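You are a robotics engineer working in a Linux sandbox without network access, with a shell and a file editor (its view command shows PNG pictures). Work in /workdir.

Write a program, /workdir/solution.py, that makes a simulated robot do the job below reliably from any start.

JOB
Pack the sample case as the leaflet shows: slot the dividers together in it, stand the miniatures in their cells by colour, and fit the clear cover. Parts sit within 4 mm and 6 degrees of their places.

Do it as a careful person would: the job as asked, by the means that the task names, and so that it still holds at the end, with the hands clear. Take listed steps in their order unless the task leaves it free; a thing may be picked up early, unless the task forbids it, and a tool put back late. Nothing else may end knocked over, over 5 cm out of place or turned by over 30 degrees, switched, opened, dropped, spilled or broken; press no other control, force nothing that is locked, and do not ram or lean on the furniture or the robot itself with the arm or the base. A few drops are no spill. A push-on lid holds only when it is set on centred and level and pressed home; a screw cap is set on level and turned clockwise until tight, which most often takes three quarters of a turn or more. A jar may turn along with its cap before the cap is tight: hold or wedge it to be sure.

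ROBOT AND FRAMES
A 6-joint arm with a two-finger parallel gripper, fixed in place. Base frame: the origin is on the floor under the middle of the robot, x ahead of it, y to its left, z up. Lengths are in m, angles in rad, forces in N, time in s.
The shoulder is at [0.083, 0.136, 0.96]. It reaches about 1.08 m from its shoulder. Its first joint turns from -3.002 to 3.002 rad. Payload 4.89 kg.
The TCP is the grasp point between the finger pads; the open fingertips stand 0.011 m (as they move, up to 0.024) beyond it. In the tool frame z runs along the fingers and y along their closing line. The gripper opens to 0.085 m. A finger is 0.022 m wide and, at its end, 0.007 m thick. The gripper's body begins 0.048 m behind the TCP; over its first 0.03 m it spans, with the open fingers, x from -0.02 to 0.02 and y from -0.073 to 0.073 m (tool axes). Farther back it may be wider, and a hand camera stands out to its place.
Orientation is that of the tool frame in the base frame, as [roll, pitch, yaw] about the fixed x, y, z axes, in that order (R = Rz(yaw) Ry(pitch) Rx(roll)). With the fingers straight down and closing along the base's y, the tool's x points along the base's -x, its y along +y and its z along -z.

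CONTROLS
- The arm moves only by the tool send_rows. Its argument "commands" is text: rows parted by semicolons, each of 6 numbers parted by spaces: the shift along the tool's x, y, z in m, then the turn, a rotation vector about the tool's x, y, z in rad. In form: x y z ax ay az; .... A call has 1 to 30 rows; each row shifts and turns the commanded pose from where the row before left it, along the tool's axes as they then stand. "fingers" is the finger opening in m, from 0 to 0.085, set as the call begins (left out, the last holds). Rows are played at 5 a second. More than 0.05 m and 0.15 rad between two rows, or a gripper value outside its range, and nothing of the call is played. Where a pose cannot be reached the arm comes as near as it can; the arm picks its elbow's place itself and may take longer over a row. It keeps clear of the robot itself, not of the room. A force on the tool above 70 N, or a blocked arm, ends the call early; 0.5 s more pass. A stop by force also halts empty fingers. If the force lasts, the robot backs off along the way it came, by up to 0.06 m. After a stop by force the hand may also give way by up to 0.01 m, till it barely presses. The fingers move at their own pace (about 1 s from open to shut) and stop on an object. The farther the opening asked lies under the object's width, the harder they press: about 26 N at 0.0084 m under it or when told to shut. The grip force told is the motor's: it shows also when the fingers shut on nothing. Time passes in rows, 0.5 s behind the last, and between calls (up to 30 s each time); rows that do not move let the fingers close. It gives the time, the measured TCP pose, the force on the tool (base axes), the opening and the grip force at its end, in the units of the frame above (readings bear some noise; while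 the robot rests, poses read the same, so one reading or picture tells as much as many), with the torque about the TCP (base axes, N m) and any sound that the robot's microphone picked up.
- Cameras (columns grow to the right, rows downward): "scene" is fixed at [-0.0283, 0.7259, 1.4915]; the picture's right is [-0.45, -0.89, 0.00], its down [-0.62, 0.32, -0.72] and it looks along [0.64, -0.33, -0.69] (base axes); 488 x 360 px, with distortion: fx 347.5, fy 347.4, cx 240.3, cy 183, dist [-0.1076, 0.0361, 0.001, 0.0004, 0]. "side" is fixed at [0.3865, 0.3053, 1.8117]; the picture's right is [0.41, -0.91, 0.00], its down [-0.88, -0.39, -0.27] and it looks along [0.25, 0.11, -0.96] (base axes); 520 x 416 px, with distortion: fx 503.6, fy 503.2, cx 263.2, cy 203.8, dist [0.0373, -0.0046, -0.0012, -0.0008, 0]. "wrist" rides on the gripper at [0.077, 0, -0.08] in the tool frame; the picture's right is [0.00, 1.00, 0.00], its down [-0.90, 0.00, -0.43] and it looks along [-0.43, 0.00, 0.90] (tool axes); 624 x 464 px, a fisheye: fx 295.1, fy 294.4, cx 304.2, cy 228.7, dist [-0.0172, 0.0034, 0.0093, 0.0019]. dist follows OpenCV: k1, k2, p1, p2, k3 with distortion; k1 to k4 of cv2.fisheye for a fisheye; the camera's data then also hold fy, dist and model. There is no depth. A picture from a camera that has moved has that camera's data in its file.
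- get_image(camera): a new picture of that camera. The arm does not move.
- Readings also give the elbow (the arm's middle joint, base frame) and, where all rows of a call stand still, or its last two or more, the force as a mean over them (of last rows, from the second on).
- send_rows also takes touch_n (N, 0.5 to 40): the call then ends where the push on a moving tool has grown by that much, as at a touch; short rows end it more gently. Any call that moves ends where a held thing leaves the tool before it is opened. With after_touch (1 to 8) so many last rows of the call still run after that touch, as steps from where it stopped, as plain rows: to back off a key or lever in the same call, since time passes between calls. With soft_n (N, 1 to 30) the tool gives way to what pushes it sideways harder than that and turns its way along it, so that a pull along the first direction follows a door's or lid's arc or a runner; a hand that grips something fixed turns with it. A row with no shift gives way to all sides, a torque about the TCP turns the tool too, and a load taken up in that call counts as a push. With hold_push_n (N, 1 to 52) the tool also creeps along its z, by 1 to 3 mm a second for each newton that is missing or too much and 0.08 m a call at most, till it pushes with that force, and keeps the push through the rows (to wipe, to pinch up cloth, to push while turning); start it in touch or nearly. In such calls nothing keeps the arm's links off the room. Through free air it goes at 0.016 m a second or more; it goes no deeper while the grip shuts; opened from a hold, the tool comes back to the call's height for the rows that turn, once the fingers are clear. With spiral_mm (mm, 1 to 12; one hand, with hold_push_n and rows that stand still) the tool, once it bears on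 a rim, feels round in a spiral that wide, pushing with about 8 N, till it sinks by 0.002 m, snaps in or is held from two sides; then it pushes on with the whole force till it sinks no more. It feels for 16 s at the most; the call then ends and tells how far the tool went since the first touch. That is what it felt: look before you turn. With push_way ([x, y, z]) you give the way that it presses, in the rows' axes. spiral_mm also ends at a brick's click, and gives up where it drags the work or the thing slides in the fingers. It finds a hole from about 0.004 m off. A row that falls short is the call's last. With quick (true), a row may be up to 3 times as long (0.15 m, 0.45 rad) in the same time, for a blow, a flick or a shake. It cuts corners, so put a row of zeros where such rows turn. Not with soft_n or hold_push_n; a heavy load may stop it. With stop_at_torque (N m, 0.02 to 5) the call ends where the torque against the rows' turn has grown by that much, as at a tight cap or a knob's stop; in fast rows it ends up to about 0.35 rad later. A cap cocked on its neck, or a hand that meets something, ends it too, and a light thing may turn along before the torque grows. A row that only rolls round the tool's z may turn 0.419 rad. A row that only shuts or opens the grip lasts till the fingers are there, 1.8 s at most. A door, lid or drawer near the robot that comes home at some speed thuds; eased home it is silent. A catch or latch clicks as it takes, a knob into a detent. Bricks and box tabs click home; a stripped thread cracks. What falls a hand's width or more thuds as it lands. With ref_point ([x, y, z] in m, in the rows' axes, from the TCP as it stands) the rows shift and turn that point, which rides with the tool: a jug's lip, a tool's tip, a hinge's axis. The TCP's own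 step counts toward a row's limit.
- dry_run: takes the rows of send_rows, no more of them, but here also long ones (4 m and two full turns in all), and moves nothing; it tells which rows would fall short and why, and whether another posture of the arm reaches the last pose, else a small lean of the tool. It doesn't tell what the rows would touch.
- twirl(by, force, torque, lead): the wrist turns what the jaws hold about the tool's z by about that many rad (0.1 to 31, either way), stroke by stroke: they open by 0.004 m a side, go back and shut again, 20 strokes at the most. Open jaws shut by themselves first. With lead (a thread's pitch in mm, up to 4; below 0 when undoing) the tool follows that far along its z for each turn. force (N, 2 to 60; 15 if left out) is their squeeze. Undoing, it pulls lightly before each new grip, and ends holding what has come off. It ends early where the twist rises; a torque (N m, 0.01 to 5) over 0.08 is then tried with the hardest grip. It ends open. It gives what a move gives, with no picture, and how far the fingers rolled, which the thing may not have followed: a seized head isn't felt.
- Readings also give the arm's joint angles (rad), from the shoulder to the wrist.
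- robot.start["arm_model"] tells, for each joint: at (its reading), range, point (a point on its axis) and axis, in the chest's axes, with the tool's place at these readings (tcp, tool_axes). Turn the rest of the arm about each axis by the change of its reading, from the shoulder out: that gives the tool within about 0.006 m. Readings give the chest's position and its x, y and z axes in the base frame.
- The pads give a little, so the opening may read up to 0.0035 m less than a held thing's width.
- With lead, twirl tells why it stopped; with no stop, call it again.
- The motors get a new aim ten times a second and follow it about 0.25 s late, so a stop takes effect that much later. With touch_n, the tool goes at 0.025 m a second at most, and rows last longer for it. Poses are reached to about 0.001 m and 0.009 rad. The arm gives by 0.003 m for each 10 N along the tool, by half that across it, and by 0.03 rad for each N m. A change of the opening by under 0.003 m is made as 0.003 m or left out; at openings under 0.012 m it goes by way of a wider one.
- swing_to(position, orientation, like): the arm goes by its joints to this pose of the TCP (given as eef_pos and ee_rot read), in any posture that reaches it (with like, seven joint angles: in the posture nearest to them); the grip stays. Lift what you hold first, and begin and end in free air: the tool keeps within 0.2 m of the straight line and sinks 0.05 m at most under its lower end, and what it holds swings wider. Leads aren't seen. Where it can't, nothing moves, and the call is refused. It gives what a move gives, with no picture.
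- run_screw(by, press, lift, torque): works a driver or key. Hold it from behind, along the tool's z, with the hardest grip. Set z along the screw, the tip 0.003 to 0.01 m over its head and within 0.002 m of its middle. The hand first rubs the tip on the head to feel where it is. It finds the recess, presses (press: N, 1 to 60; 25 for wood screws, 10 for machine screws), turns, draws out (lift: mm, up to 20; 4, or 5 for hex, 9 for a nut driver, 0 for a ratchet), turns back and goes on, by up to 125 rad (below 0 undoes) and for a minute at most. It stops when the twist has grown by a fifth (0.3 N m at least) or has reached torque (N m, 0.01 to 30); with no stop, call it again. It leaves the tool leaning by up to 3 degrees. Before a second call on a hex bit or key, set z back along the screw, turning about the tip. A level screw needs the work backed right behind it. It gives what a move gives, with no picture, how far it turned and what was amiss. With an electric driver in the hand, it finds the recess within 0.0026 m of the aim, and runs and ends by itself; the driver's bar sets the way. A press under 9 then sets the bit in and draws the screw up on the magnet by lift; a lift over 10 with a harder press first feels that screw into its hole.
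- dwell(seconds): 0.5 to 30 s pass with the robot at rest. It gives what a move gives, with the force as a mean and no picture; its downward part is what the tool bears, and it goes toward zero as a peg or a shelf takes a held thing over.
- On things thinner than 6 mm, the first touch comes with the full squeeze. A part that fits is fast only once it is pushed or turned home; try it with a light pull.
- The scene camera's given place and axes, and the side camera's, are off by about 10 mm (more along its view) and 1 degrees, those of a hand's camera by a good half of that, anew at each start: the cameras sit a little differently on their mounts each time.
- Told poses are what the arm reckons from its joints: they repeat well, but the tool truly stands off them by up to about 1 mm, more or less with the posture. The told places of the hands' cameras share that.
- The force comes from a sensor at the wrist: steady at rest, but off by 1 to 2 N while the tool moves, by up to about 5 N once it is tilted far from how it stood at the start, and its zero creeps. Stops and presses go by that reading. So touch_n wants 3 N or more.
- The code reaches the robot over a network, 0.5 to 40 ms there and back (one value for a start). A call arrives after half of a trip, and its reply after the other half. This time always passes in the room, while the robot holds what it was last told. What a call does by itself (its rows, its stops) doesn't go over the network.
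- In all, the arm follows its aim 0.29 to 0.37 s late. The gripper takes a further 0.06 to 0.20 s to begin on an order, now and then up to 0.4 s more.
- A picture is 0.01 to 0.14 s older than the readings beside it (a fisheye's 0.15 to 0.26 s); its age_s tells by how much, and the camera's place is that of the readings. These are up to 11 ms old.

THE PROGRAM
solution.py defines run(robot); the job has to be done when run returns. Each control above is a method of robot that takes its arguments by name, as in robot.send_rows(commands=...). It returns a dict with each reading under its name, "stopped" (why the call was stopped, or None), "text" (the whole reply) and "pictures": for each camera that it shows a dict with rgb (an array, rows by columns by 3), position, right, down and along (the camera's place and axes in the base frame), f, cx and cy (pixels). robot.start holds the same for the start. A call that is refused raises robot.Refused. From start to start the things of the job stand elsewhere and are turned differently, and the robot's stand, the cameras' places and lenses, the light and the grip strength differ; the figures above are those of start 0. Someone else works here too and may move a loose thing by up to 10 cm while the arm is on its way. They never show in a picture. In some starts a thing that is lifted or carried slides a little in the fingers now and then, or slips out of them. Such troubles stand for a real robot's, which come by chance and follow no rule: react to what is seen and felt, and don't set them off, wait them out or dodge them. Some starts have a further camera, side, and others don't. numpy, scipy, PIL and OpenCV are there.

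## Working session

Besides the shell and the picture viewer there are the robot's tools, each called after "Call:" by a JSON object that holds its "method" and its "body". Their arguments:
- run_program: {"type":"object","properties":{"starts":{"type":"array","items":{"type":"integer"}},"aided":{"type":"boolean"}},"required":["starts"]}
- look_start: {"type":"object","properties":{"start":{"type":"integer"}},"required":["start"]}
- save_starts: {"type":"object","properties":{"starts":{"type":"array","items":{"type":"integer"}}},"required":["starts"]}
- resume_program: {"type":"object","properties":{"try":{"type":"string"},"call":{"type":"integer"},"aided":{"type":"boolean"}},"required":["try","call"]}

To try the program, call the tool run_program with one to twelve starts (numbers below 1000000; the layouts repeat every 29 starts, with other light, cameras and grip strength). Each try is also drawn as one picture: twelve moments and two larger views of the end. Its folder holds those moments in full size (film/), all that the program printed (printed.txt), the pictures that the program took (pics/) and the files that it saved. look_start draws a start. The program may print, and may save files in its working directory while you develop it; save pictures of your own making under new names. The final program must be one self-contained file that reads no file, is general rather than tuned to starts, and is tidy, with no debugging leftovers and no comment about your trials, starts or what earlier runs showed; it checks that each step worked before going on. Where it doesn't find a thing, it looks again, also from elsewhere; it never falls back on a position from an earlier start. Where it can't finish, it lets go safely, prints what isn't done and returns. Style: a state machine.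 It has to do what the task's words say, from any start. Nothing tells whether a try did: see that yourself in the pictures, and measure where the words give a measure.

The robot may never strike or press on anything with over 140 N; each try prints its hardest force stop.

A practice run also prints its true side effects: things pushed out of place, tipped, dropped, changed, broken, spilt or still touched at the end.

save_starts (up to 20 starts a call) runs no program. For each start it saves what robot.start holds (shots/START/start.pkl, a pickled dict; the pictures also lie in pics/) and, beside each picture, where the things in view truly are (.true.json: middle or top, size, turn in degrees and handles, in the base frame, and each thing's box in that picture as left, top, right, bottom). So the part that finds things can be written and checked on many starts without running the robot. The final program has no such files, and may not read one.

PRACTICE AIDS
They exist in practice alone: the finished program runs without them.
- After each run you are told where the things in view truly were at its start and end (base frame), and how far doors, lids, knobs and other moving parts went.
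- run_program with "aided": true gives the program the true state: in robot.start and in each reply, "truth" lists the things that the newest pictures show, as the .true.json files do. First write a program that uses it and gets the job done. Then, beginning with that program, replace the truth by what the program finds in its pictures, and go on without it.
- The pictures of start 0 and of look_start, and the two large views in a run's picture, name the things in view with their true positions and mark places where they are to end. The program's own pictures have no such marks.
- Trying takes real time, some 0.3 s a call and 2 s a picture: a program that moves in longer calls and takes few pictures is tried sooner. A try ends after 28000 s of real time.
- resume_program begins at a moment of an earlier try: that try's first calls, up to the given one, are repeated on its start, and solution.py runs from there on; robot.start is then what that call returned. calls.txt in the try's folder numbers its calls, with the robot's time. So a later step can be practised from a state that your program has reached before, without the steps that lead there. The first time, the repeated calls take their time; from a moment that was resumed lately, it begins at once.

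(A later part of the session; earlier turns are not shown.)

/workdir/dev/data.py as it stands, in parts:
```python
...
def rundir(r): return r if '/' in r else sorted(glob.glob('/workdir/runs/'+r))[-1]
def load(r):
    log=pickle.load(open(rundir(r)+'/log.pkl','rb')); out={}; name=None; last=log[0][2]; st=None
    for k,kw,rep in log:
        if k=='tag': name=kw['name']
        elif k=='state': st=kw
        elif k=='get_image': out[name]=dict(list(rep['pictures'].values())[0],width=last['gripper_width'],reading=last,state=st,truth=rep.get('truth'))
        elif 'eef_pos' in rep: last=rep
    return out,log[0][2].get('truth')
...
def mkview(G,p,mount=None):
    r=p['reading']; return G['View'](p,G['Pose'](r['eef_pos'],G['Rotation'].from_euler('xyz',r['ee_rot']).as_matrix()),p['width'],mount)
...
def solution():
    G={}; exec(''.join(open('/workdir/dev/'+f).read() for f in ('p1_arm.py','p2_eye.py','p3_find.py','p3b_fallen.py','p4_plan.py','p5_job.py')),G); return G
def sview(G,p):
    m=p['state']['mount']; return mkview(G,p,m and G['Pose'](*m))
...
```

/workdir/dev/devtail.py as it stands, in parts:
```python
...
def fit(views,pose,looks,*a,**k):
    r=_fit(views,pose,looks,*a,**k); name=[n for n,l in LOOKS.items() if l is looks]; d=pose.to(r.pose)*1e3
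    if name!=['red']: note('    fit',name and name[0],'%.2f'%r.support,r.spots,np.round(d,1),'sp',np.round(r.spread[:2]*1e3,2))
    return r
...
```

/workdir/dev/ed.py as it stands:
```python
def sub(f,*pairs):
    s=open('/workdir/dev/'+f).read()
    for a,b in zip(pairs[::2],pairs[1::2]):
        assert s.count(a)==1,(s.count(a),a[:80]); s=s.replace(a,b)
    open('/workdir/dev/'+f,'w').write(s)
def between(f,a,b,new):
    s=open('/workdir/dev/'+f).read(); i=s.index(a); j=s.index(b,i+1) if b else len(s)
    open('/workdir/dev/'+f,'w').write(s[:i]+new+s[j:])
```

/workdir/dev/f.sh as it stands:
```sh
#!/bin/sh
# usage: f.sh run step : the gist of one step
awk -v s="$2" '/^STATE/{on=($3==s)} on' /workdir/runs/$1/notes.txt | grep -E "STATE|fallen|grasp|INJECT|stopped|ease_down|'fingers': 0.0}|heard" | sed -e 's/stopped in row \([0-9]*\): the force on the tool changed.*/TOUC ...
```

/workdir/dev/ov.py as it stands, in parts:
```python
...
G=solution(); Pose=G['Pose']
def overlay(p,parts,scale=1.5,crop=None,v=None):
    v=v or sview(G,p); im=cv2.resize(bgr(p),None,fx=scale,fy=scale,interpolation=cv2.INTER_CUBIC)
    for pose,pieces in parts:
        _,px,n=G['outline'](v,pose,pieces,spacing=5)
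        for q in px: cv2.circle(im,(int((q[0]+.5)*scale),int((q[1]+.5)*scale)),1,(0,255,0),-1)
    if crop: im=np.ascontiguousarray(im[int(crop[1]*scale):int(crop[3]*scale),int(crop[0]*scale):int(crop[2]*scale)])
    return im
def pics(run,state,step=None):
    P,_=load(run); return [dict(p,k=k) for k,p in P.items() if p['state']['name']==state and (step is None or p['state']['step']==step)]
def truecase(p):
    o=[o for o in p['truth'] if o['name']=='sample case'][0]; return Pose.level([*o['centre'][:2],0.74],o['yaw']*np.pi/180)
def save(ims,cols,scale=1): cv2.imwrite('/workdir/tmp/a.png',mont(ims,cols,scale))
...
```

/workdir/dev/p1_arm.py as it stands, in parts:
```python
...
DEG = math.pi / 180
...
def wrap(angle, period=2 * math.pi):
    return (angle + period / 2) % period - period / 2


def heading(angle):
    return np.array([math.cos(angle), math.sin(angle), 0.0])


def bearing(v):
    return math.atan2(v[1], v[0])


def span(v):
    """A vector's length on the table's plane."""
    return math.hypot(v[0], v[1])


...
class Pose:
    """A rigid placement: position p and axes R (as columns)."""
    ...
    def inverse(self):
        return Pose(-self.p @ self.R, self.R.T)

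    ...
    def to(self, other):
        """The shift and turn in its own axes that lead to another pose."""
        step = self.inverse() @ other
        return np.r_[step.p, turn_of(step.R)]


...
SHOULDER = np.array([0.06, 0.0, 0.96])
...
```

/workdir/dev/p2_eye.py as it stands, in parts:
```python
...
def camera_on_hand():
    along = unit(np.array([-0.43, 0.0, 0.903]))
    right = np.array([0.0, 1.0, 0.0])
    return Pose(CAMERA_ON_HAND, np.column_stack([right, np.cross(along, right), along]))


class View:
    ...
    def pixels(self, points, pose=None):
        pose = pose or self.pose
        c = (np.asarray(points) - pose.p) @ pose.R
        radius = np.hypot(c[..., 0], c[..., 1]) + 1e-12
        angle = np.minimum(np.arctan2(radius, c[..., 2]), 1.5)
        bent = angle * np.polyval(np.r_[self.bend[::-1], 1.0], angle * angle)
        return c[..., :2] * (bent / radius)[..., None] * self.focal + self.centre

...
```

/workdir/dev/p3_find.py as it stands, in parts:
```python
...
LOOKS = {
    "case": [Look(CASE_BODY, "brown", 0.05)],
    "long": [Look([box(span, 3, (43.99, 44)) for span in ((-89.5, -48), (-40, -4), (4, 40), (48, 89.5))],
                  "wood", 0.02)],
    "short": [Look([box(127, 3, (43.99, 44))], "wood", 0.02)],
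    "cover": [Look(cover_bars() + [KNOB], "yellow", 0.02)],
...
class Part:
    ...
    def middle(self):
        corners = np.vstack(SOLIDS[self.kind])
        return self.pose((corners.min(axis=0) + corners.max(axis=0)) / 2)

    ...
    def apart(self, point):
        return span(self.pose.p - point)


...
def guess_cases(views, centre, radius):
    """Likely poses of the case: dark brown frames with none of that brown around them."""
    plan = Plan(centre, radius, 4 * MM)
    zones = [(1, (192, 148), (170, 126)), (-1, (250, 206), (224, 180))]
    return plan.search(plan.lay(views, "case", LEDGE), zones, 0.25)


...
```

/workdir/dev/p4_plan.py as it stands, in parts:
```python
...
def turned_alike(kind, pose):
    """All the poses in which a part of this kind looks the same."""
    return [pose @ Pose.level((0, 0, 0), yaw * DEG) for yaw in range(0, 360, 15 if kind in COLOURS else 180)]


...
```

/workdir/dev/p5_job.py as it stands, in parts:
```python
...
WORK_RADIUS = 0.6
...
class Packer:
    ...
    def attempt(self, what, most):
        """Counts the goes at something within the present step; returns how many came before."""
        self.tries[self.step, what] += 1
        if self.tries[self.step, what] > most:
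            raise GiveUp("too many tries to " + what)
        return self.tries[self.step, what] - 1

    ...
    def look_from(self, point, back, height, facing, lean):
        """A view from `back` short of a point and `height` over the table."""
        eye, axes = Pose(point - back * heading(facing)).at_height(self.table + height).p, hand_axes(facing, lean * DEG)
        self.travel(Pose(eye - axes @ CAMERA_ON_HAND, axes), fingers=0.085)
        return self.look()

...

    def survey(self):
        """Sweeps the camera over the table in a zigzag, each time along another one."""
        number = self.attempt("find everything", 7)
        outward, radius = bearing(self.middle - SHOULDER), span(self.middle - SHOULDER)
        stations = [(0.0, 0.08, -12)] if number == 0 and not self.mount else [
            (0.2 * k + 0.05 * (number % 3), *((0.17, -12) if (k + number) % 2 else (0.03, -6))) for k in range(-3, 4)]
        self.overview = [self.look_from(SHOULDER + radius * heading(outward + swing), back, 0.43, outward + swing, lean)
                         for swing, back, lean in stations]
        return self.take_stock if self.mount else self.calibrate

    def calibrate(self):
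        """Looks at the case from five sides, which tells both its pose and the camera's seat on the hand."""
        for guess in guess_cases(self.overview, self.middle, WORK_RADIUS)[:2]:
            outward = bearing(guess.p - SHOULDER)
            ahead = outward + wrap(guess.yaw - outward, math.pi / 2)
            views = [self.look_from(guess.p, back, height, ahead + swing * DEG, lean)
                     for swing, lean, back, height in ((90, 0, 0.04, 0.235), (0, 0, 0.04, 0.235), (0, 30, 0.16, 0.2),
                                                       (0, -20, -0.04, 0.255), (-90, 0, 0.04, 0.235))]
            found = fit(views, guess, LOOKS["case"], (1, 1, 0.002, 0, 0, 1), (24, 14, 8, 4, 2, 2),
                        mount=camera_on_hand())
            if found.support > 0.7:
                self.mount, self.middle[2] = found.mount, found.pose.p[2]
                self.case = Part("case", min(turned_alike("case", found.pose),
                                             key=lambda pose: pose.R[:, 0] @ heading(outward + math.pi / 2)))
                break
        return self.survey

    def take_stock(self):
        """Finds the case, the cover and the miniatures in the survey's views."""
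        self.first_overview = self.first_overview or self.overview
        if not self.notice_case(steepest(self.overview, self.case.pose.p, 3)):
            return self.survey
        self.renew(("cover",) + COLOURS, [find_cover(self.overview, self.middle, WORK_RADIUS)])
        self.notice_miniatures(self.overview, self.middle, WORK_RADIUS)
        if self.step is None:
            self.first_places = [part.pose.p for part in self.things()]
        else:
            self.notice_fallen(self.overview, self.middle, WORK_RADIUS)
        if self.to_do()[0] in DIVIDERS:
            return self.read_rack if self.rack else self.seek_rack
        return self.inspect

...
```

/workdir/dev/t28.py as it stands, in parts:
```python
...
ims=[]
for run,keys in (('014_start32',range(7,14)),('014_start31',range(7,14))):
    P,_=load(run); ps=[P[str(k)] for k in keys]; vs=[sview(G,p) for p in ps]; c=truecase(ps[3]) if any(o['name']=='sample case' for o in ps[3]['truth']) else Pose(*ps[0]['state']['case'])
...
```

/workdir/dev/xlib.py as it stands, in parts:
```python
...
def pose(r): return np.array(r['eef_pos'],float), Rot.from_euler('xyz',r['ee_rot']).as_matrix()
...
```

View /workdir/tmp/a.png

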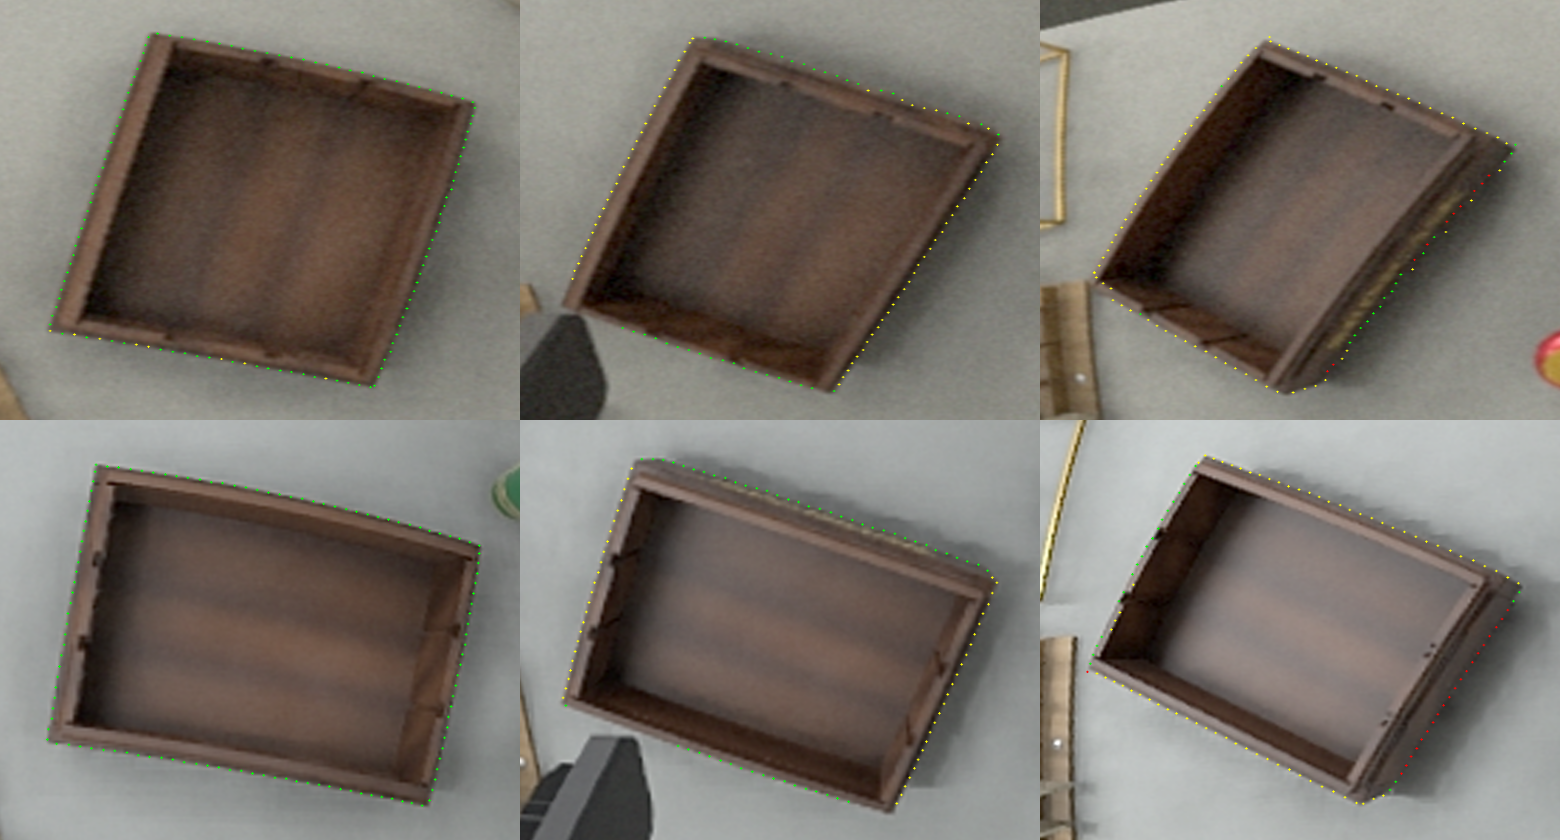

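```bash
cd /workdir/dev && cat > t29.py <<'EOF'
from ov import *
import sys
for s in (32,31,29,27,33,35):
    run='014_start%d'%s
    P,T=load(run); ks=[k for k,p in P.items() if p['state']['name']=='survey' and p['state']['mount'] and p['state']['step'] is None][:7]; ps=[P[k] for k in ks]
    c=Pose(*ps[0]['state']['case']); print(s,'f',ps[0]['f'],ps[0]['fy'],ps[0]['dist'],'mount',np.round(G['camera_on_hand']().to(Pose(*ps[0]['state']['mount']))*1e3,1))
    for p in ps:
        v=sview(G,p); _,px,n=G['outline'](v,c,G['CASE_BODY'])
        if len(px)<60: continue
        off,f=G['find_edges'](v,'brown',px,n,6,0.05); w=f*1.
        for _ in range(5):
            d=np.linalg.lstsq(n*w[:,None],off*w,rcond=None)[0]; w=f/(1+(off-n@d)**2)
        cam=v.hand(G['CAMERA_ON_HAND'])
        print('   at',np.round(px.mean(0)-v.centre),'shift',d,'age',p.get('age_s'),'cam-reading',np.round(v.hand.inverse()(np.array(p['position']))*1e3,2))
EOF
python3 t29.py
```

```text
32 f 295.1 294.4 [-0.02  0.    0.01  0.  ] mount [ 2.1  1.3 -0.   4.6  2.3 -5.2]
   at [ 203. -142.] shift [-0.04 -3.36] age 0.228 cam-reading [ 77.35   0.66 -80.23]
   at [138. -15.] shift [ 1.82 -1.96] age 0.245 cam-reading [ 76.98   0.24 -80.38]
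   at [  51. -116.] shift [-0.29 -0.89] age 0.228 cam-reading [ 77.11   0.72 -80.26]
   at [-45.   5.] shift [1.39 0.75] age 0.235 cam-reading [ 76.93   0.26 -80.24]
   at [-143. -126.] shift [-0.03  2.33] age 0.251 cam-reading [ 76.61   0.41 -80.21]
   at [-203.  -42.] shift [1.   3.49] age 0.245 cam-reading [ 76.73   0.37 -80.43]
31 f 295.1 294.4 [-0.02  0.    0.01  0.  ] mount [ -1.8   2.3 -13.9   1.  -11.3  12.9]
   at [ 196. -147.] shift [1.3  2.44] age 0.228 cam-reading [ 75.16   1.05 -76.98]
   at [134. -16.] shift [-1.03  1.72] age 0.252 cam-reading [ 75.73   0.44 -76.91]
   at [  53. -117.] shift [0.44 0.79] age 0.243 cam-reading [ 75.07   0.89 -77.02]
   at [-36.   2.] shift [-1.14 -0.94] age 0.257 cam-reading [ 75.     0.47 -77.01]
   at [-129. -123.] shift [ 0.59 -1.5 ] age 0.248 cam-reading [ 74.62   0.51 -76.97]
   at [-186.  -37.] shift [-0.64 -2.28] age 0.239 cam-reading [ 74.84   0.25 -77.15]
29 f 295.1 294.4 [-0.02  0.    0.01  0.  ] mount [ 2.9 -1.4 -9.9 -1.4  4.1 -3.7]
   at [ 220. -111.] shift [-0.09 -3.28] age 0.175 cam-reading [ 77.37   0.09 -80.01]
   at [162.  16.] shift [ 0.52 -2.34] age 0.159 cam-reading [ 77.5    0.45 -80.16]
   at [ 82. -65.] shift [ 0.32 -2.05] age 0.166 cam-reading [ 77.34   0.23 -80.  ]
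   at [-11.  31.] shift [ 1.18 -0.63] age 0.173 cam-reading [ 77.33   0.56 -80.49]
   at [-105.  -69.] shift [-0.36  0.67] age 0.179 cam-reading [ 77.23   0.68 -80.32]
   at [-177.    3.] shift [0.94 1.68] age 0.163 cam-reading [ 77.2    0.34 -80.11]
   at [-222. -108.] shift [-0.53  1.85] age 0.19 cam-reading [ 77.05   0.84 -80.2 ]
27 f 295.1 294.4 [-0.02  0.    0.01  0.  ] mount [  1.4   4.2 -10.5   2.6  -1.5  -7.9]
   at [233.   2.] shift [ 0.17 -0.92] age 0.216 cam-reading [ 76.69   0.24 -80.42]
   at [184. -64.] shift [-0.03 -0.67] age 0.199 cam-reading [ 76.78   0.27 -79.96]
   at [ -3. -32.] shift [-0.29 -0.3 ] age 0.211 cam-reading [ 76.49   0.25 -80.39]
   at [-187.  -67.] shift [-0.3   0.67] age 0.22 cam-reading [ 76.54   0.04 -80.66]
   at [-235.   -6.] shift [-0.16  0.49] age 0.192 cam-reading [ 76.5   -0.17 -80.45]
33 f 295.1 294.4 [-0.02  0.    0.01  0.  ] mount [  1.4   3.8  -0.7  -3.3  -5.5 -10.2]
   at [169. -98.] shift [0.25 0.48] age 0.216 cam-reading [ 76.93  -0.6  -80.08]
   at [69. 17.] shift [-0.28  0.46] age 0.213 cam-reading [ 77.19  -0.94 -80.29]
   at [-18. -77.] shift [-0.19 -0.27] age 0.189 cam-reading [ 77.34  -0.71 -79.9 ]
   at [-108.    7.] shift [-0.15  0.06] age 0.209 cam-reading [ 77.44  -0.78 -80.13]
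   at [-190. -108.] shift [ 0.26 -0.09] age 0.216 cam-reading [ 77.43  -0.24 -80.12]
   at [-236.  -40.] shift [-0.4  -0.26] age 0.199 cam-reading [ 77.41  -0.43 -80.18]
35 f 295.1 294.4 [-0.02  0.    0.01  0.  ] mount [ -4.1   0.5  -4.3  -4.1 -11.   10.4]
   at [ 224. -102.] shift [-0.17  0.96] age 0.191 cam-reading [ 76.25   0.02 -80.45]
   at [159.  18.] shift [-0.83  1.12] age 0.183 cam-reading [ 76.68  -0.42 -80.24]
   at [ 74. -54.] shift [-0.28  0.42] age 0.209 cam-reading [ 76.18  -0.45 -80.49]
   at [-124.  -63.] shift [-0.35 -0.65] age 0.194 cam-reading [ 76.82  -0.71 -80.49]
   at [-187.   14.] shift [-1.   -1.22] age 0.196 cam-reading [ 76.71  -0.95 -80.33]
```

```bash
cd /workdir/dev && cat > t30.py <<'EOF'
from ov import *
import sys
def err(c,t):
    d=t.to(c); d[5]=G['wrap'](c.yaw-t.yaw,np.pi); return np.round([d[0]*1e3,d[1]*1e3,(c.p[2]-.74)*1e3,np.degrees(d[5])],2)
for s in range(27,39):
    run='014_start%d'%s
    P,T=load(run); ks=[k for k,p in P.items() if p['state']['name']=='survey' and p['state']['mount'] and p['state']['step'] is None][:7]; ps=[P[k] for k in ks]
    cal=pics(run,'calibrate')[-5:]
    c=Pose(*ps[0]['state']['case']); m=Pose(*ps[0]['state']['mount']); t=truecase(cal[1])
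    vc=[mkview(G,p,m) for p in cal]; vs=[mkview(G,p,m) for p in ps]
    out=[err(c,t)]
    for vv in (vc+vs,vs):
        f=G['fit'](vv,c,G['LOOKS']['case'],(1,1,0.002,0,0,1),(8,4,2,2),mount=m); out+=[err(f.pose,t),'%.2f'%f.support]
    print(s,*out)
EOF
python3 t30.py
```

```text
27 [ 0.45 -0.01  0.13  0.35] [0.4  0.   0.07 0.18] 0.98 [-1.43 -1.46 -1.25  0.11] 0.96
28 [ 0.47  0.13 -0.47 -0.12] [ 0.44  0.13 -0.46 -0.06] 0.97 [-1.5  -2.34 -0.46 -0.15] 0.94
29 [0.19 0.09 0.27 0.24] [ 0.15  0.03  0.24 -0.39] 0.96 [ 4.87 -1.13 -1.03 -0.1 ] 0.91
30 [-0.25  0.08  0.36 -0.27] [-0.23  0.07  0.34  0.01] 0.98 [ 1.27  1.82 -0.36  0.09] 0.94
31 [ 1.02 -0.03 -0.45 -0.83] [ 0.99  0.05 -0.54 -0.12] 0.97 [-0.8   1.13 -0.18 -0.  ] 0.93
32 [-0.77 -0.09 -0.15  0.68] [-0.75 -0.01 -0.12 -0.25] 0.96 [ 1.23  1.78 -1.37 -0.14] 0.94
33 [-0.96 -0.09  1.07 -0.32] [-0.97 -0.08  1.04 -0.21] 0.96 [-2.94  0.55 -0.52 -0.19] 0.91
34 [ 1.23  1.05  0.64 -0.64] [1.2  1.01 0.58 0.01] 1.00 [ 3.47  0.28 -0.41 -0.08] 1.00
35 [1.65 0.32 0.52 0.16] [1.69 0.28 0.49 0.52] 0.97 [ 1.71 -2.77 -0.08  0.56] 0.93
36 [-0.68 -0.16 -0.11  0.37] [-0.7  -0.16 -0.1   0.34] 0.95 [-1.26 -1.86 -0.5   0.26] 0.92
37 [-0.14 -0.03 -0.01 -0.3 ] [-0.17 -0.02 -0.04 -0.44] 0.94 [ 2.53 -2.86 -1.1  -0.27] 0.91
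38 [-0.37 -0.2  -0.13 -0.13] [-0.31 -0.19 -0.09 -0.16] 0.97 [ 0.9   1.21  0.34 -0.22] 0.93
```

```bash
cd /workdir/dev && cat t23.py; cat > t31.py <<'EOF'
from ov import *
import sys,glob,os
for d in sorted(glob.glob('/workdir/runs/01[1-4]_start*')):
    run=os.path.basename(d)
    try: P,T=load(run)
    except Exception as e: print(run,e); continue
    last={}; ev=[]
    for k,p in P.items():
        for o in p['truth'] or []:
            if o['name'] in ('sample case',) or 'cover' in o['name'] or 'rack' in o['name']:
                c=np.array(o['centre'][:2]); 
                if o['name'] in last and np.linalg.norm(c-last[o['name']])>0.012: ev.append((k,p['state']['name'],p['state']['step'],o['name'],round(np.linalg.norm(c-last[o['name']])*1e3)))
                last[o['name']]=c
    if ev: print(run,ev)
EOF
python3 t31.py
```

```text
from ov import *
import sys
def check(r):
    P,t=load(r); groups=[]; last=None
    for k,p in P.items():
        if p['state']['name']=='survey' and p['state']['mount']:
            if last is not p['state']: groups.append([])
            groups[-1].append(dict(p,k=k)); last=p['state']
    for g in groups:
        V=[sview(G,p) for p in g]; st=g[0]['state']; T={}
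        for p in g:
            for o in p['truth'] or []:
                if 'mini' in o['name']: T[tuple(np.round(o['centre'],2))]=o
        sc=pickle.load(open(rundir(r)+'/log.pkl','rb'))[0][2]['pictures']['scene']; e,a=np.array(sc['position']),np.array(sc['along']); mid=e+a*(0.74-e[2])/a[2]; mid[2]=st['table']
        F=G['find_miniatures'](V,mid,0.6); out=[]
        for o in T.values():
            if o['centre'][2]>0.793: continue
            f=min(F,key=lambda f:f.apart(np.array(o['centre']))); d=f.apart(np.array(o['centre']))
            if d>0.005 or f.kind not in o['name']: out.append((o['name'][:5],o['centre'],f.kind,round(d*1e3),'r %.2f'%np.hypot(*(np.array(o['centre'])-G['SHOULDER'])[:2])))
        print(r,g[0]['k'],len(F),out)
if __name__=='__main__':
  for r in sorted(glob.glob('/workdir/runs/012_*')): check(r)
011_start11 [('34', 'carry', 0, 'sample case', 36), ('35', 'survey', 0, 'sample case', 303)]
```

```bash
cd /workdir/dev && cat > t32.py <<'EOF'
from ov import *
P,T=load('014_start27')
ps=[P[str(k)] for k in range(1,7)]
t=truecase(ps[2]); print(t.p,t.yaw)
v=mkview(G,ps[0]); sc=pickle.load(open(rundir('014_start27')+'/log.pkl','rb'))[0][2]['pictures']['scene']; e,a=np.array(sc['position']),np.array(sc['along']); mid=e+a*(0.74-e[2])/a[2]
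for g in G['guess_cases']([v],mid,0.6): print(g.p,g.yaw)
save([overlay(p,[(t,G['CASE_BODY'])],scale=0.8,v=mkview(G,p)) for p in ps],3)
EOF
python3 t32.py
```

```text
[0.68 0.49 0.74] -3.0543261909900763
[0.66 0.51 0.74] 1.658062789394613
[0.67 0.42 0.74] 1.7453292519943295
[0.61 0.48 0.74] 0.17453292519943295
```

View /workdir/tmp/a.png

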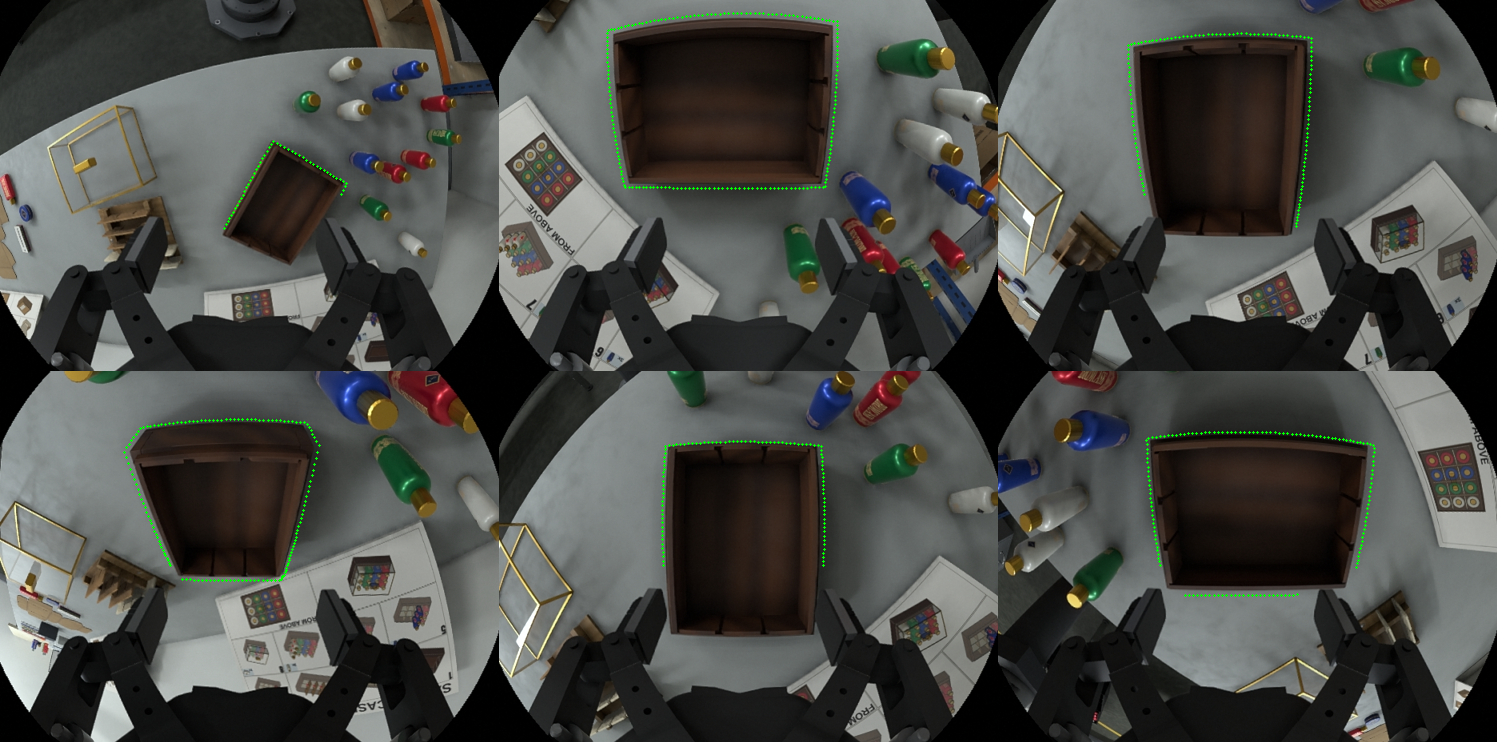

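```bash
cd /workdir/dev && cat > t33.py <<'EOF'
from ov import *
def check(r):
    P,t=load(r); ks=[k for k,p in P.items() if p['state']['name']=='survey' and p['state']['mount'] and p['state']['step'] is None][:7]; g=[P[k] for k in ks]
    st=g[0]['state']; V=[mkview(G,p) for p in g]; T={}
    sc=pickle.load(open(rundir(r)+'/log.pkl','rb'))[0][2]['pictures']['scene']; e,a=np.array(sc['position']),np.array(sc['along']); mid=e+a*(0.74-e[2])/a[2]
    c=Pose(*st['case']); gs=G['guess_cases'](V,mid,0.6); g0=gs[0]
    cal=[mkview(G,p) for p in pics(r,'calibrate')[-5:]]
    f=G['fit'](cal,g0,G['LOOKS']['case'],(1,1,0.002,0,0,1),(24,14,8,4,2,2),mount=G['camera_on_hand']())
    f2=G['fit'](cal+V,f.pose,G['LOOKS']['case'],(1,1,0.002,0,0,1),(8,4,2,2),mount=f.mount)
    for v in V: v.pose=v.hand@f2.mount
    mid[2]=f2.pose.p[2]
    for p in g:
        for o in p['truth'] or []:
            if 'mini' in o['name']: T[tuple(np.round(o['centre'],2))]=o
    F=G['find_miniatures'](V,mid,0.6); out=[]; ds=[]
    for o in T.values():
        ff=min(F,key=lambda f:f.apart(np.array(o['centre']))); d=ff.apart(np.array(o['centre'])); ds.append(d)
        if d>0.005 or ff.kind not in o['name']: out.append((o['name'][:5],o['centre'],ff.kind,round(d*1e3)))
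    print(r[-7:],'guess %.0f %.0f'%(np.linalg.norm(g0.p-c.p)*1e3,np.degrees(G['wrap'](g0.yaw-c.yaw,np.pi))),'%.2f %.2f'%(f.support,f2.support),len(F),'%.1f'%(np.median(ds)*1e3),bool(G['find_cover'](V,mid,0.6)),out)
for r in sorted(glob.glob('/workdir/runs/01[24]_*')): check(r)
EOF
python3 t33.py
```

```text
_start0 guess 6 1 0.98 0.94 11 1.1 True []
start11 guess 7 2 0.99 0.99 12 1.6 True []
start13 guess 6 1 0.99 0.96 12 0.8 True []
start14 guess 7 0 1.00 0.97 12 1.2 True []
start16 guess 6 -2 1.00 0.95 12 1.5 True []
start17 guess 3 1 0.97 0.95 11 1.7 True [('blue ', [0.517, 0.869, 0.789], 'blue', 5), ('white', [0.474, 0.92, 0.789], 'blue', 71)]
start20 guess 7 3 1.00 0.98 12 0.7 True []
start21 guess 8 2 1.00 0.95 12 0.7 True []
_start3 guess 7 -1 0.98 0.96 12 0.5 True []
_start5 guess 6 -1 0.99 0.99 12 1.2 True []
_start7 guess 6 -1 0.98 0.94 12 0.9 True []
_start8 guess 7 -3 0.98 0.96 12 1.1 True []
start27 guess 5 -0 0.99 0.98 11 1.4 True [('white', [0.588, 0.817, 0.789], 'green', 167)]
start28 guess 10 -2 0.99 0.97 12 0.9 True []
start29 guess 1 1 0.97 0.96 12 1.3 True []
start30 guess 3 -2 1.00 0.98 12 1.0 True []
start31 guess 6 5 0.99 0.97 13 1.2 True []
start32 guess 1 -3 0.98 0.96 13 0.6 True []
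start33 guess 7 -1 1.00 0.96 12 0.8 True []
start34 guess 9 -1 1.00 1.00 12 1.2 True []
start35 guess 10 2 1.00 0.97 13 0.9 True []
start36 guess 2 -0 0.97 0.95 13 1.0 True []
start37 guess 7 -3 0.97 0.94 12 0.8 True []
start38 guess 4 -2 0.99 0.97 12 0.5 True []
```

```bash
cd /workdir/dev && cat > t34.py <<'EOF'
from ov import *
ims=[]
for r in ('014_start31','014_start32','014_start35','014_start36'):
    P,t=load(r); ks=[k for k,p in P.items() if p['state']['name']=='survey' and p['state']['mount'] and p['state']['step'] is None][:7]; g=[P[k] for k in ks]
    st=g[0]['state']; V=[mkview(G,p) for p in g]; T={}
    sc=pickle.load(open(rundir(r)+'/log.pkl','rb'))[0][2]['pictures']['scene']; e,a=np.array(sc['position']),np.array(sc['along']); mid=e+a*(0.74-e[2])/a[2]
    c=Pose(*st['case'])
    cal=[mkview(G,p) for p in pics(r,'calibrate')[-5:]]
    f2=G['fit'](cal+V,c,G['LOOKS']['case'],(1,1,0.002,0,0,1),(8,4,2,2),mount=Pose(*st['mount']))
    for v in V: v.pose=v.hand@f2.mount
    mid[2]=f2.pose.p[2]
    for p in g:
        for o in p['truth'] or []:
            if 'mini' in o['name']: T[tuple(np.round(o['centre'],2))]=o
    F=G['find_miniatures'](V,mid,0.6); cov=G['find_cover'](V,mid,0.6)
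    for ff in F:
        if min(ff.apart(np.array(o['centre'])) for o in T.values())>0.01:
            print(r,ff.kind,ff.pose.p,'to cover',ff.apart(cov.pose.p))
            for v in G['steepest'](V,ff.pose.p,2)[:1]:
                c=v.pixels(ff.middle).astype(int); ims.append(cv2.resize(overlay(g[V.index(v)],[(ff.pose,G['SOLIDS']['red'])],scale=3,v=v,crop=(max(0,c[0]-45),max(0,c[1]-45),c[0]+45,c[1]+45)),(270,270)))
save(ims,5)
EOF
python3 t34.py
```

```text
014_start31 white [0.38 0.4  0.74] to cover 0.462036704903935
014_start31 white [0.39 0.53 0.74] to cover 0.5374876114720648
014_start31 white [ 0.97 -0.04  0.74] to cover 0.27419553263481133
014_start32 white [0.4  0.63 0.74] to cover 0.6585401698513541
014_start32 white [0.44 0.42 0.74] to cover 0.47660898599497714
014_start32 white [0.81 0.11 0.74] to cover 0.0014514447784367635
014_start32 white [ 1.03 -0.04  0.74] to cover 0.27587189961995745
014_start35 white [0.44 0.6  0.74] to cover 0.5170435422948534
014_start35 white [0.5  0.42 0.74] to cover 0.3301287227552447
014_start35 white [0.7  0.15 0.74] to cover 0.0016988776437733498
014_start36 white [0.43 0.47 0.74] to cover 0.4011360221270813
014_start36 white [0.43 0.73 0.74] to cover 0.5874923481608785
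014_start36 white [0.99 0.07 0.74] to cover 0.28501487722585866
```

View /workdir/tmp/a.png

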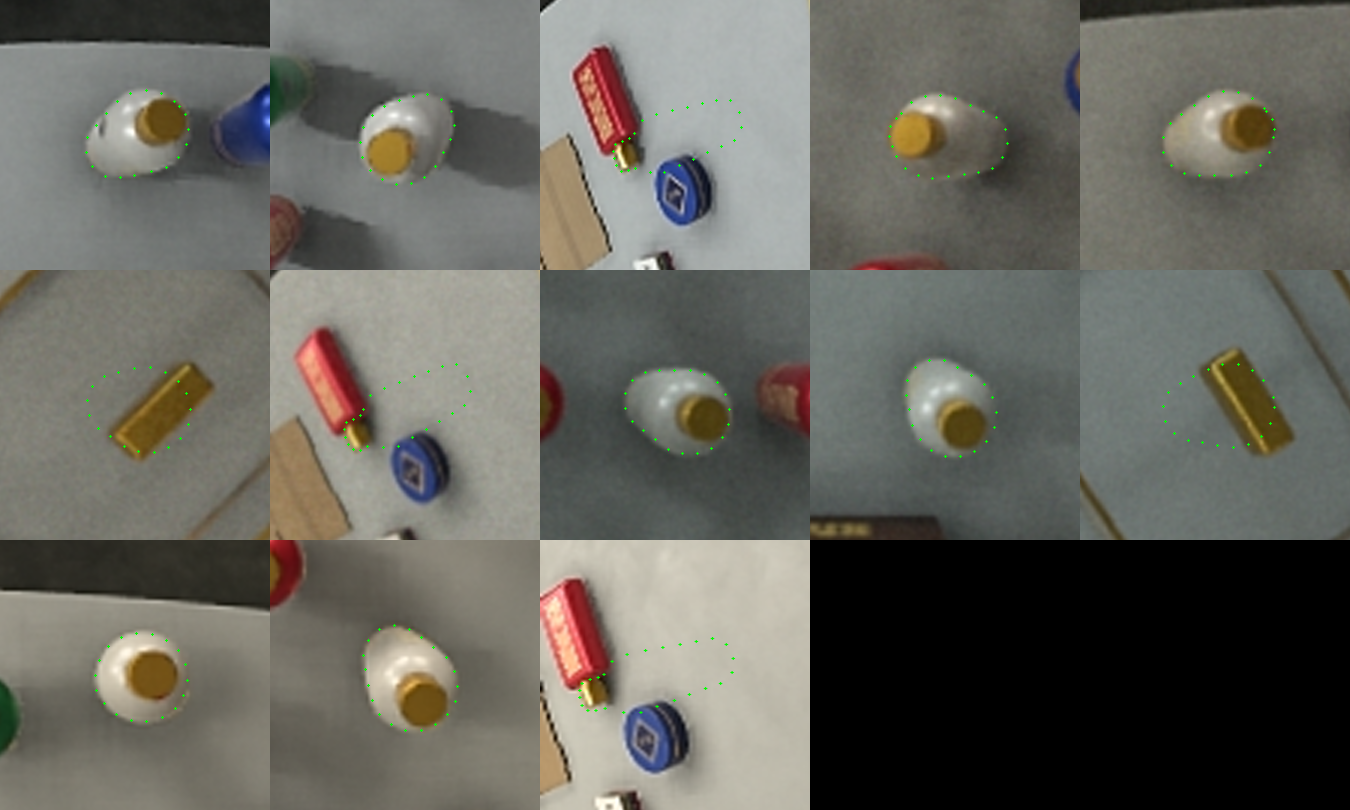

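```bash
cd /workdir/dev && python3 - <<'EOF'
from ed import *
between('p5_job.py','    def survey(self):','    def take_stock(self):','''    def survey(self):
        """Sweeps the camera over the table in a zigzag, each time along another one."""
        number = self.attempt("find everything", 9)
        outward, radius = bearing(self.middle - SHOULDER), span(self.middle - SHOULDER)
        self.overview = []
        for station in range(-3, 4):
            facing = outward + 0.2 * station + 0.05 * (number % 3)
            back, lean = (0.17, -12) if (station + number) % 2 else (0.03, -6)
            self.overview.append(self.look_from(SHOULDER + radius * heading(facing), back, 0.43, facing, lean))
        return self.take_stock if self.mount else self.calibrate

    def calibrate(self):
        """Looks at the case from five sides, which tells both its pose and the camera's seat on the hand."""
        freedom = (1, 1, 0.002, 0, 0, 1)
        for guess in guess_cases(self.overview, self.middle, WORK_RADIUS)[:2]:
            outward = bearing(guess.p - SHOULDER)
            ahead = outward + wrap(guess.yaw - outward, math.pi / 2)
            views = [self.look_from(guess.p, back, height, ahead + swing * DEG, lean)
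                     for swing, lean, back, height in ((90, 0, 0.04, 0.235), (0, 0, 0.04, 0.235), (0, 30, 0.16, 0.2),
                                                       (0, -20, -0.04, 0.255), (-90, 0, 0.04, 0.235))]
            found = fit(views, guess, LOOKS["case"], freedom, (24, 14, 8, 4, 2), mount=camera_on_hand())
            found = fit(views + self.overview, found.pose, LOOKS["case"], freedom, (8, 4, 2, 2), mount=found.mount)
            if found.support > 0.75:
                self.mount, self.middle[2] = found.mount, found.pose.p[2]
                self.case = Part("case", min(turned_alike("case", found.pose),
                                             key=lambda pose: pose.R[:, 0] @ heading(outward + math.pi / 2)))
                return self.take_stock
        return self.survey

''')
EOF
./f.sh 014_start36 1; echo; ./f.sh 014_start37 17; echo; for s in 8 11 14; do ./f.sh 014_start34 $s; echo; done
```

```text
@approach @take  #67 t127 1 {'fingers': 0.0} [907.8 446.3 779.7] F [ 2. 1.76 -0.82] w3.0 
@carry @square_up  #74 t143 6 t8.0 [636.5 483.3 828.1] F [0.6 0.7 1.4] w3.0 TOUCH r6
 ease_down -> 0.4 mm
@carry @carry @carry @slot_in @square_up  #88 t164 6 t8.0 [644.6 459.4 827.3] F [0.4 0.9 2. ] w3.0 TOUCH r6
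 ease_down -> -0.4 mm
@carry @slot_in @square_up  #104 t190 6 t8.0 [645.5 459.4 827.4] F [0.3 0.7 1.6] w3.0 TOUCH r6
 ease_down -> -0.3 mm
@carry @slot_in @square_up  #112 t203 6 t8.0 [644.6 459.5 827.2] F [0.8 0.8 1.5] w3.0 TOUCH r6
 ease_down -> -0.5 mm
@carry @slot_in @square_up  #128 t229 6 t8.0 [644.6 460. 827.3] F [0.2 0.9 1.3] w3.0 TOUCH r6
 ease_down -> -0.4 mm
@carry @set_aside  #135 t244 9 t6.0 [871.5 444.3 788.3] F [-0.4 -0.5 -0.6] w3.0 TOUCH r9
 ease_down -> 8.6 mm
@survey @take_stock @read_rack @choose @approach @take  #159 t296 1 {'fingers': 0.0} [887.3 428. 780.3] F [-1.14 -0.48 -1.34] w3.0 
@carry @square_up  #166 t312 6 t8.0 [629.1 505.2 828. ] F [-0.1 0.9 1.3] w3.0 TOUCH r6
 ease_down -> -0.3 mm
@carry @slot_in  #182 t337 5 t6.0 [711.7 534.9 782.5] F [0.1 1. 1.7] w3.0 TOUCH r5
 ease_down -> 0.2 mm
@press_divider  #185 t343 15 {'fingers': 0.0} [719.1 514.9 844.9] F [-0.1 0.2 -0.6] w0.0 
 #187 t347 6 t8.0 [719.8 515. 816. ] F [-0.6 0.2 0.6] w0.0 TOUCH r6
 ease_down -> 0.3 mm
@choose 
@approach @choose @survey @take_stock @inspect @choose @approach @take  #393 t714 1 {'fingers': 0.0} [781.6 94.6 839.5] F [-2. -0.05 2.37] w16.1 
@carry @fit_cover  #399 t726 5 t6.0 [727.2 364.9 880.4] F [ 0.2 -0.4 -2.2] w16.1 TOUCH r5
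 ease_down -> 0.5 mm
@press_cover  #402 t729 2 {'fingers': 0.0} [726.6 363.3 933.7] F [-0.4 -0.6 0.1] w0.0 
 ease_down -> -0.0 mm
@choose 
@approach @take  #259 t428 1 {'fingers': 0.0} [239.7 536.7 845.7] F [ 1.1 -0.49 -0.1 ] w18.8 
@carry  #261 t431 14 [305. 505.3 970.6] F [ 1.1 -1.1 0.1] w0.0 stopped in row 5: the held thing left the tool; the co
@recover @survey @take_stock @inspect  fallen white 0.34 cap [387. 386. 849.] mid [418. 379. 863.] tilt 116
@choose @approach @take  #286 t485 1 {'fingers': 0.0} [247.9 533.6 846.1] F [ 1.16 -0.67 -0.38] w18.8 
@carry @stand_in  #292 t497 5 t6.0 [522.9 405.7 854.1] F [ 0.6 -0.9 0.5] w18.8 TOUCH r5
 ease_down -> 0.0 mm
@check_miniature @choose 
@approach @take  #328 t557 1 {'fingers': 0.0} [520.9 641.1 845.8] F [ 0.68 -0.86 0.37] w18.8 
@carry  #330 t559 12 [513.5 631.4 970.7] F [ 1. -0.7 0.3] w0.0 stopped in row 4: the held thing left the tool; the co
@recover @survey @take_stock @inspect  fallen white 0.33 cap [387. 387. 849.] mid [414. 379. 864.] tilt 122
@choose @approach @take  #355 t617 1 {'fingers': 0.0} [527. 637.9 846.1] F [ 0.55 -0.98 0.36] w18.8 
@carry @stand_in  #361 t629 5 t6.0 [556.1 434.6 854. ] F [ 1.7 -0.2 -0.8] w18.8 TOUCH r5
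 ease_down -> -0.1 mm
@check_miniature @choose 
@approach @take  #397 t688 1 {'fingers': 0.0} [377.8 381.8 846.7] F [ 0.86 -0.88 0.28] w18.8 
 #398 t690 3 [377.9 382.1 866.9] F [ 1.3 -0.3 -0.6] w0.0 stopped in row 3: the held thing left the tool; the c
@carry @recover @survey @take_stock @inspect  fallen white 0.37 cap [387. 386. 849.] mid [401. 381. 879.] tilt 152
@choose @approach @take  #423 t741 1 {'fingers': 0.0} [379.3 380.9 846.9] F [ 1.13 -0.37 -0.19] w18.8 
@carry @stand_in  #429 t754 5 t6.0 [588.3 463. 855. ] F [ 0.6 -0.7 -0.3] w18.8 TOUCH r5
 ease_down -> 0.1 mm
@check_miniature @choose 
```

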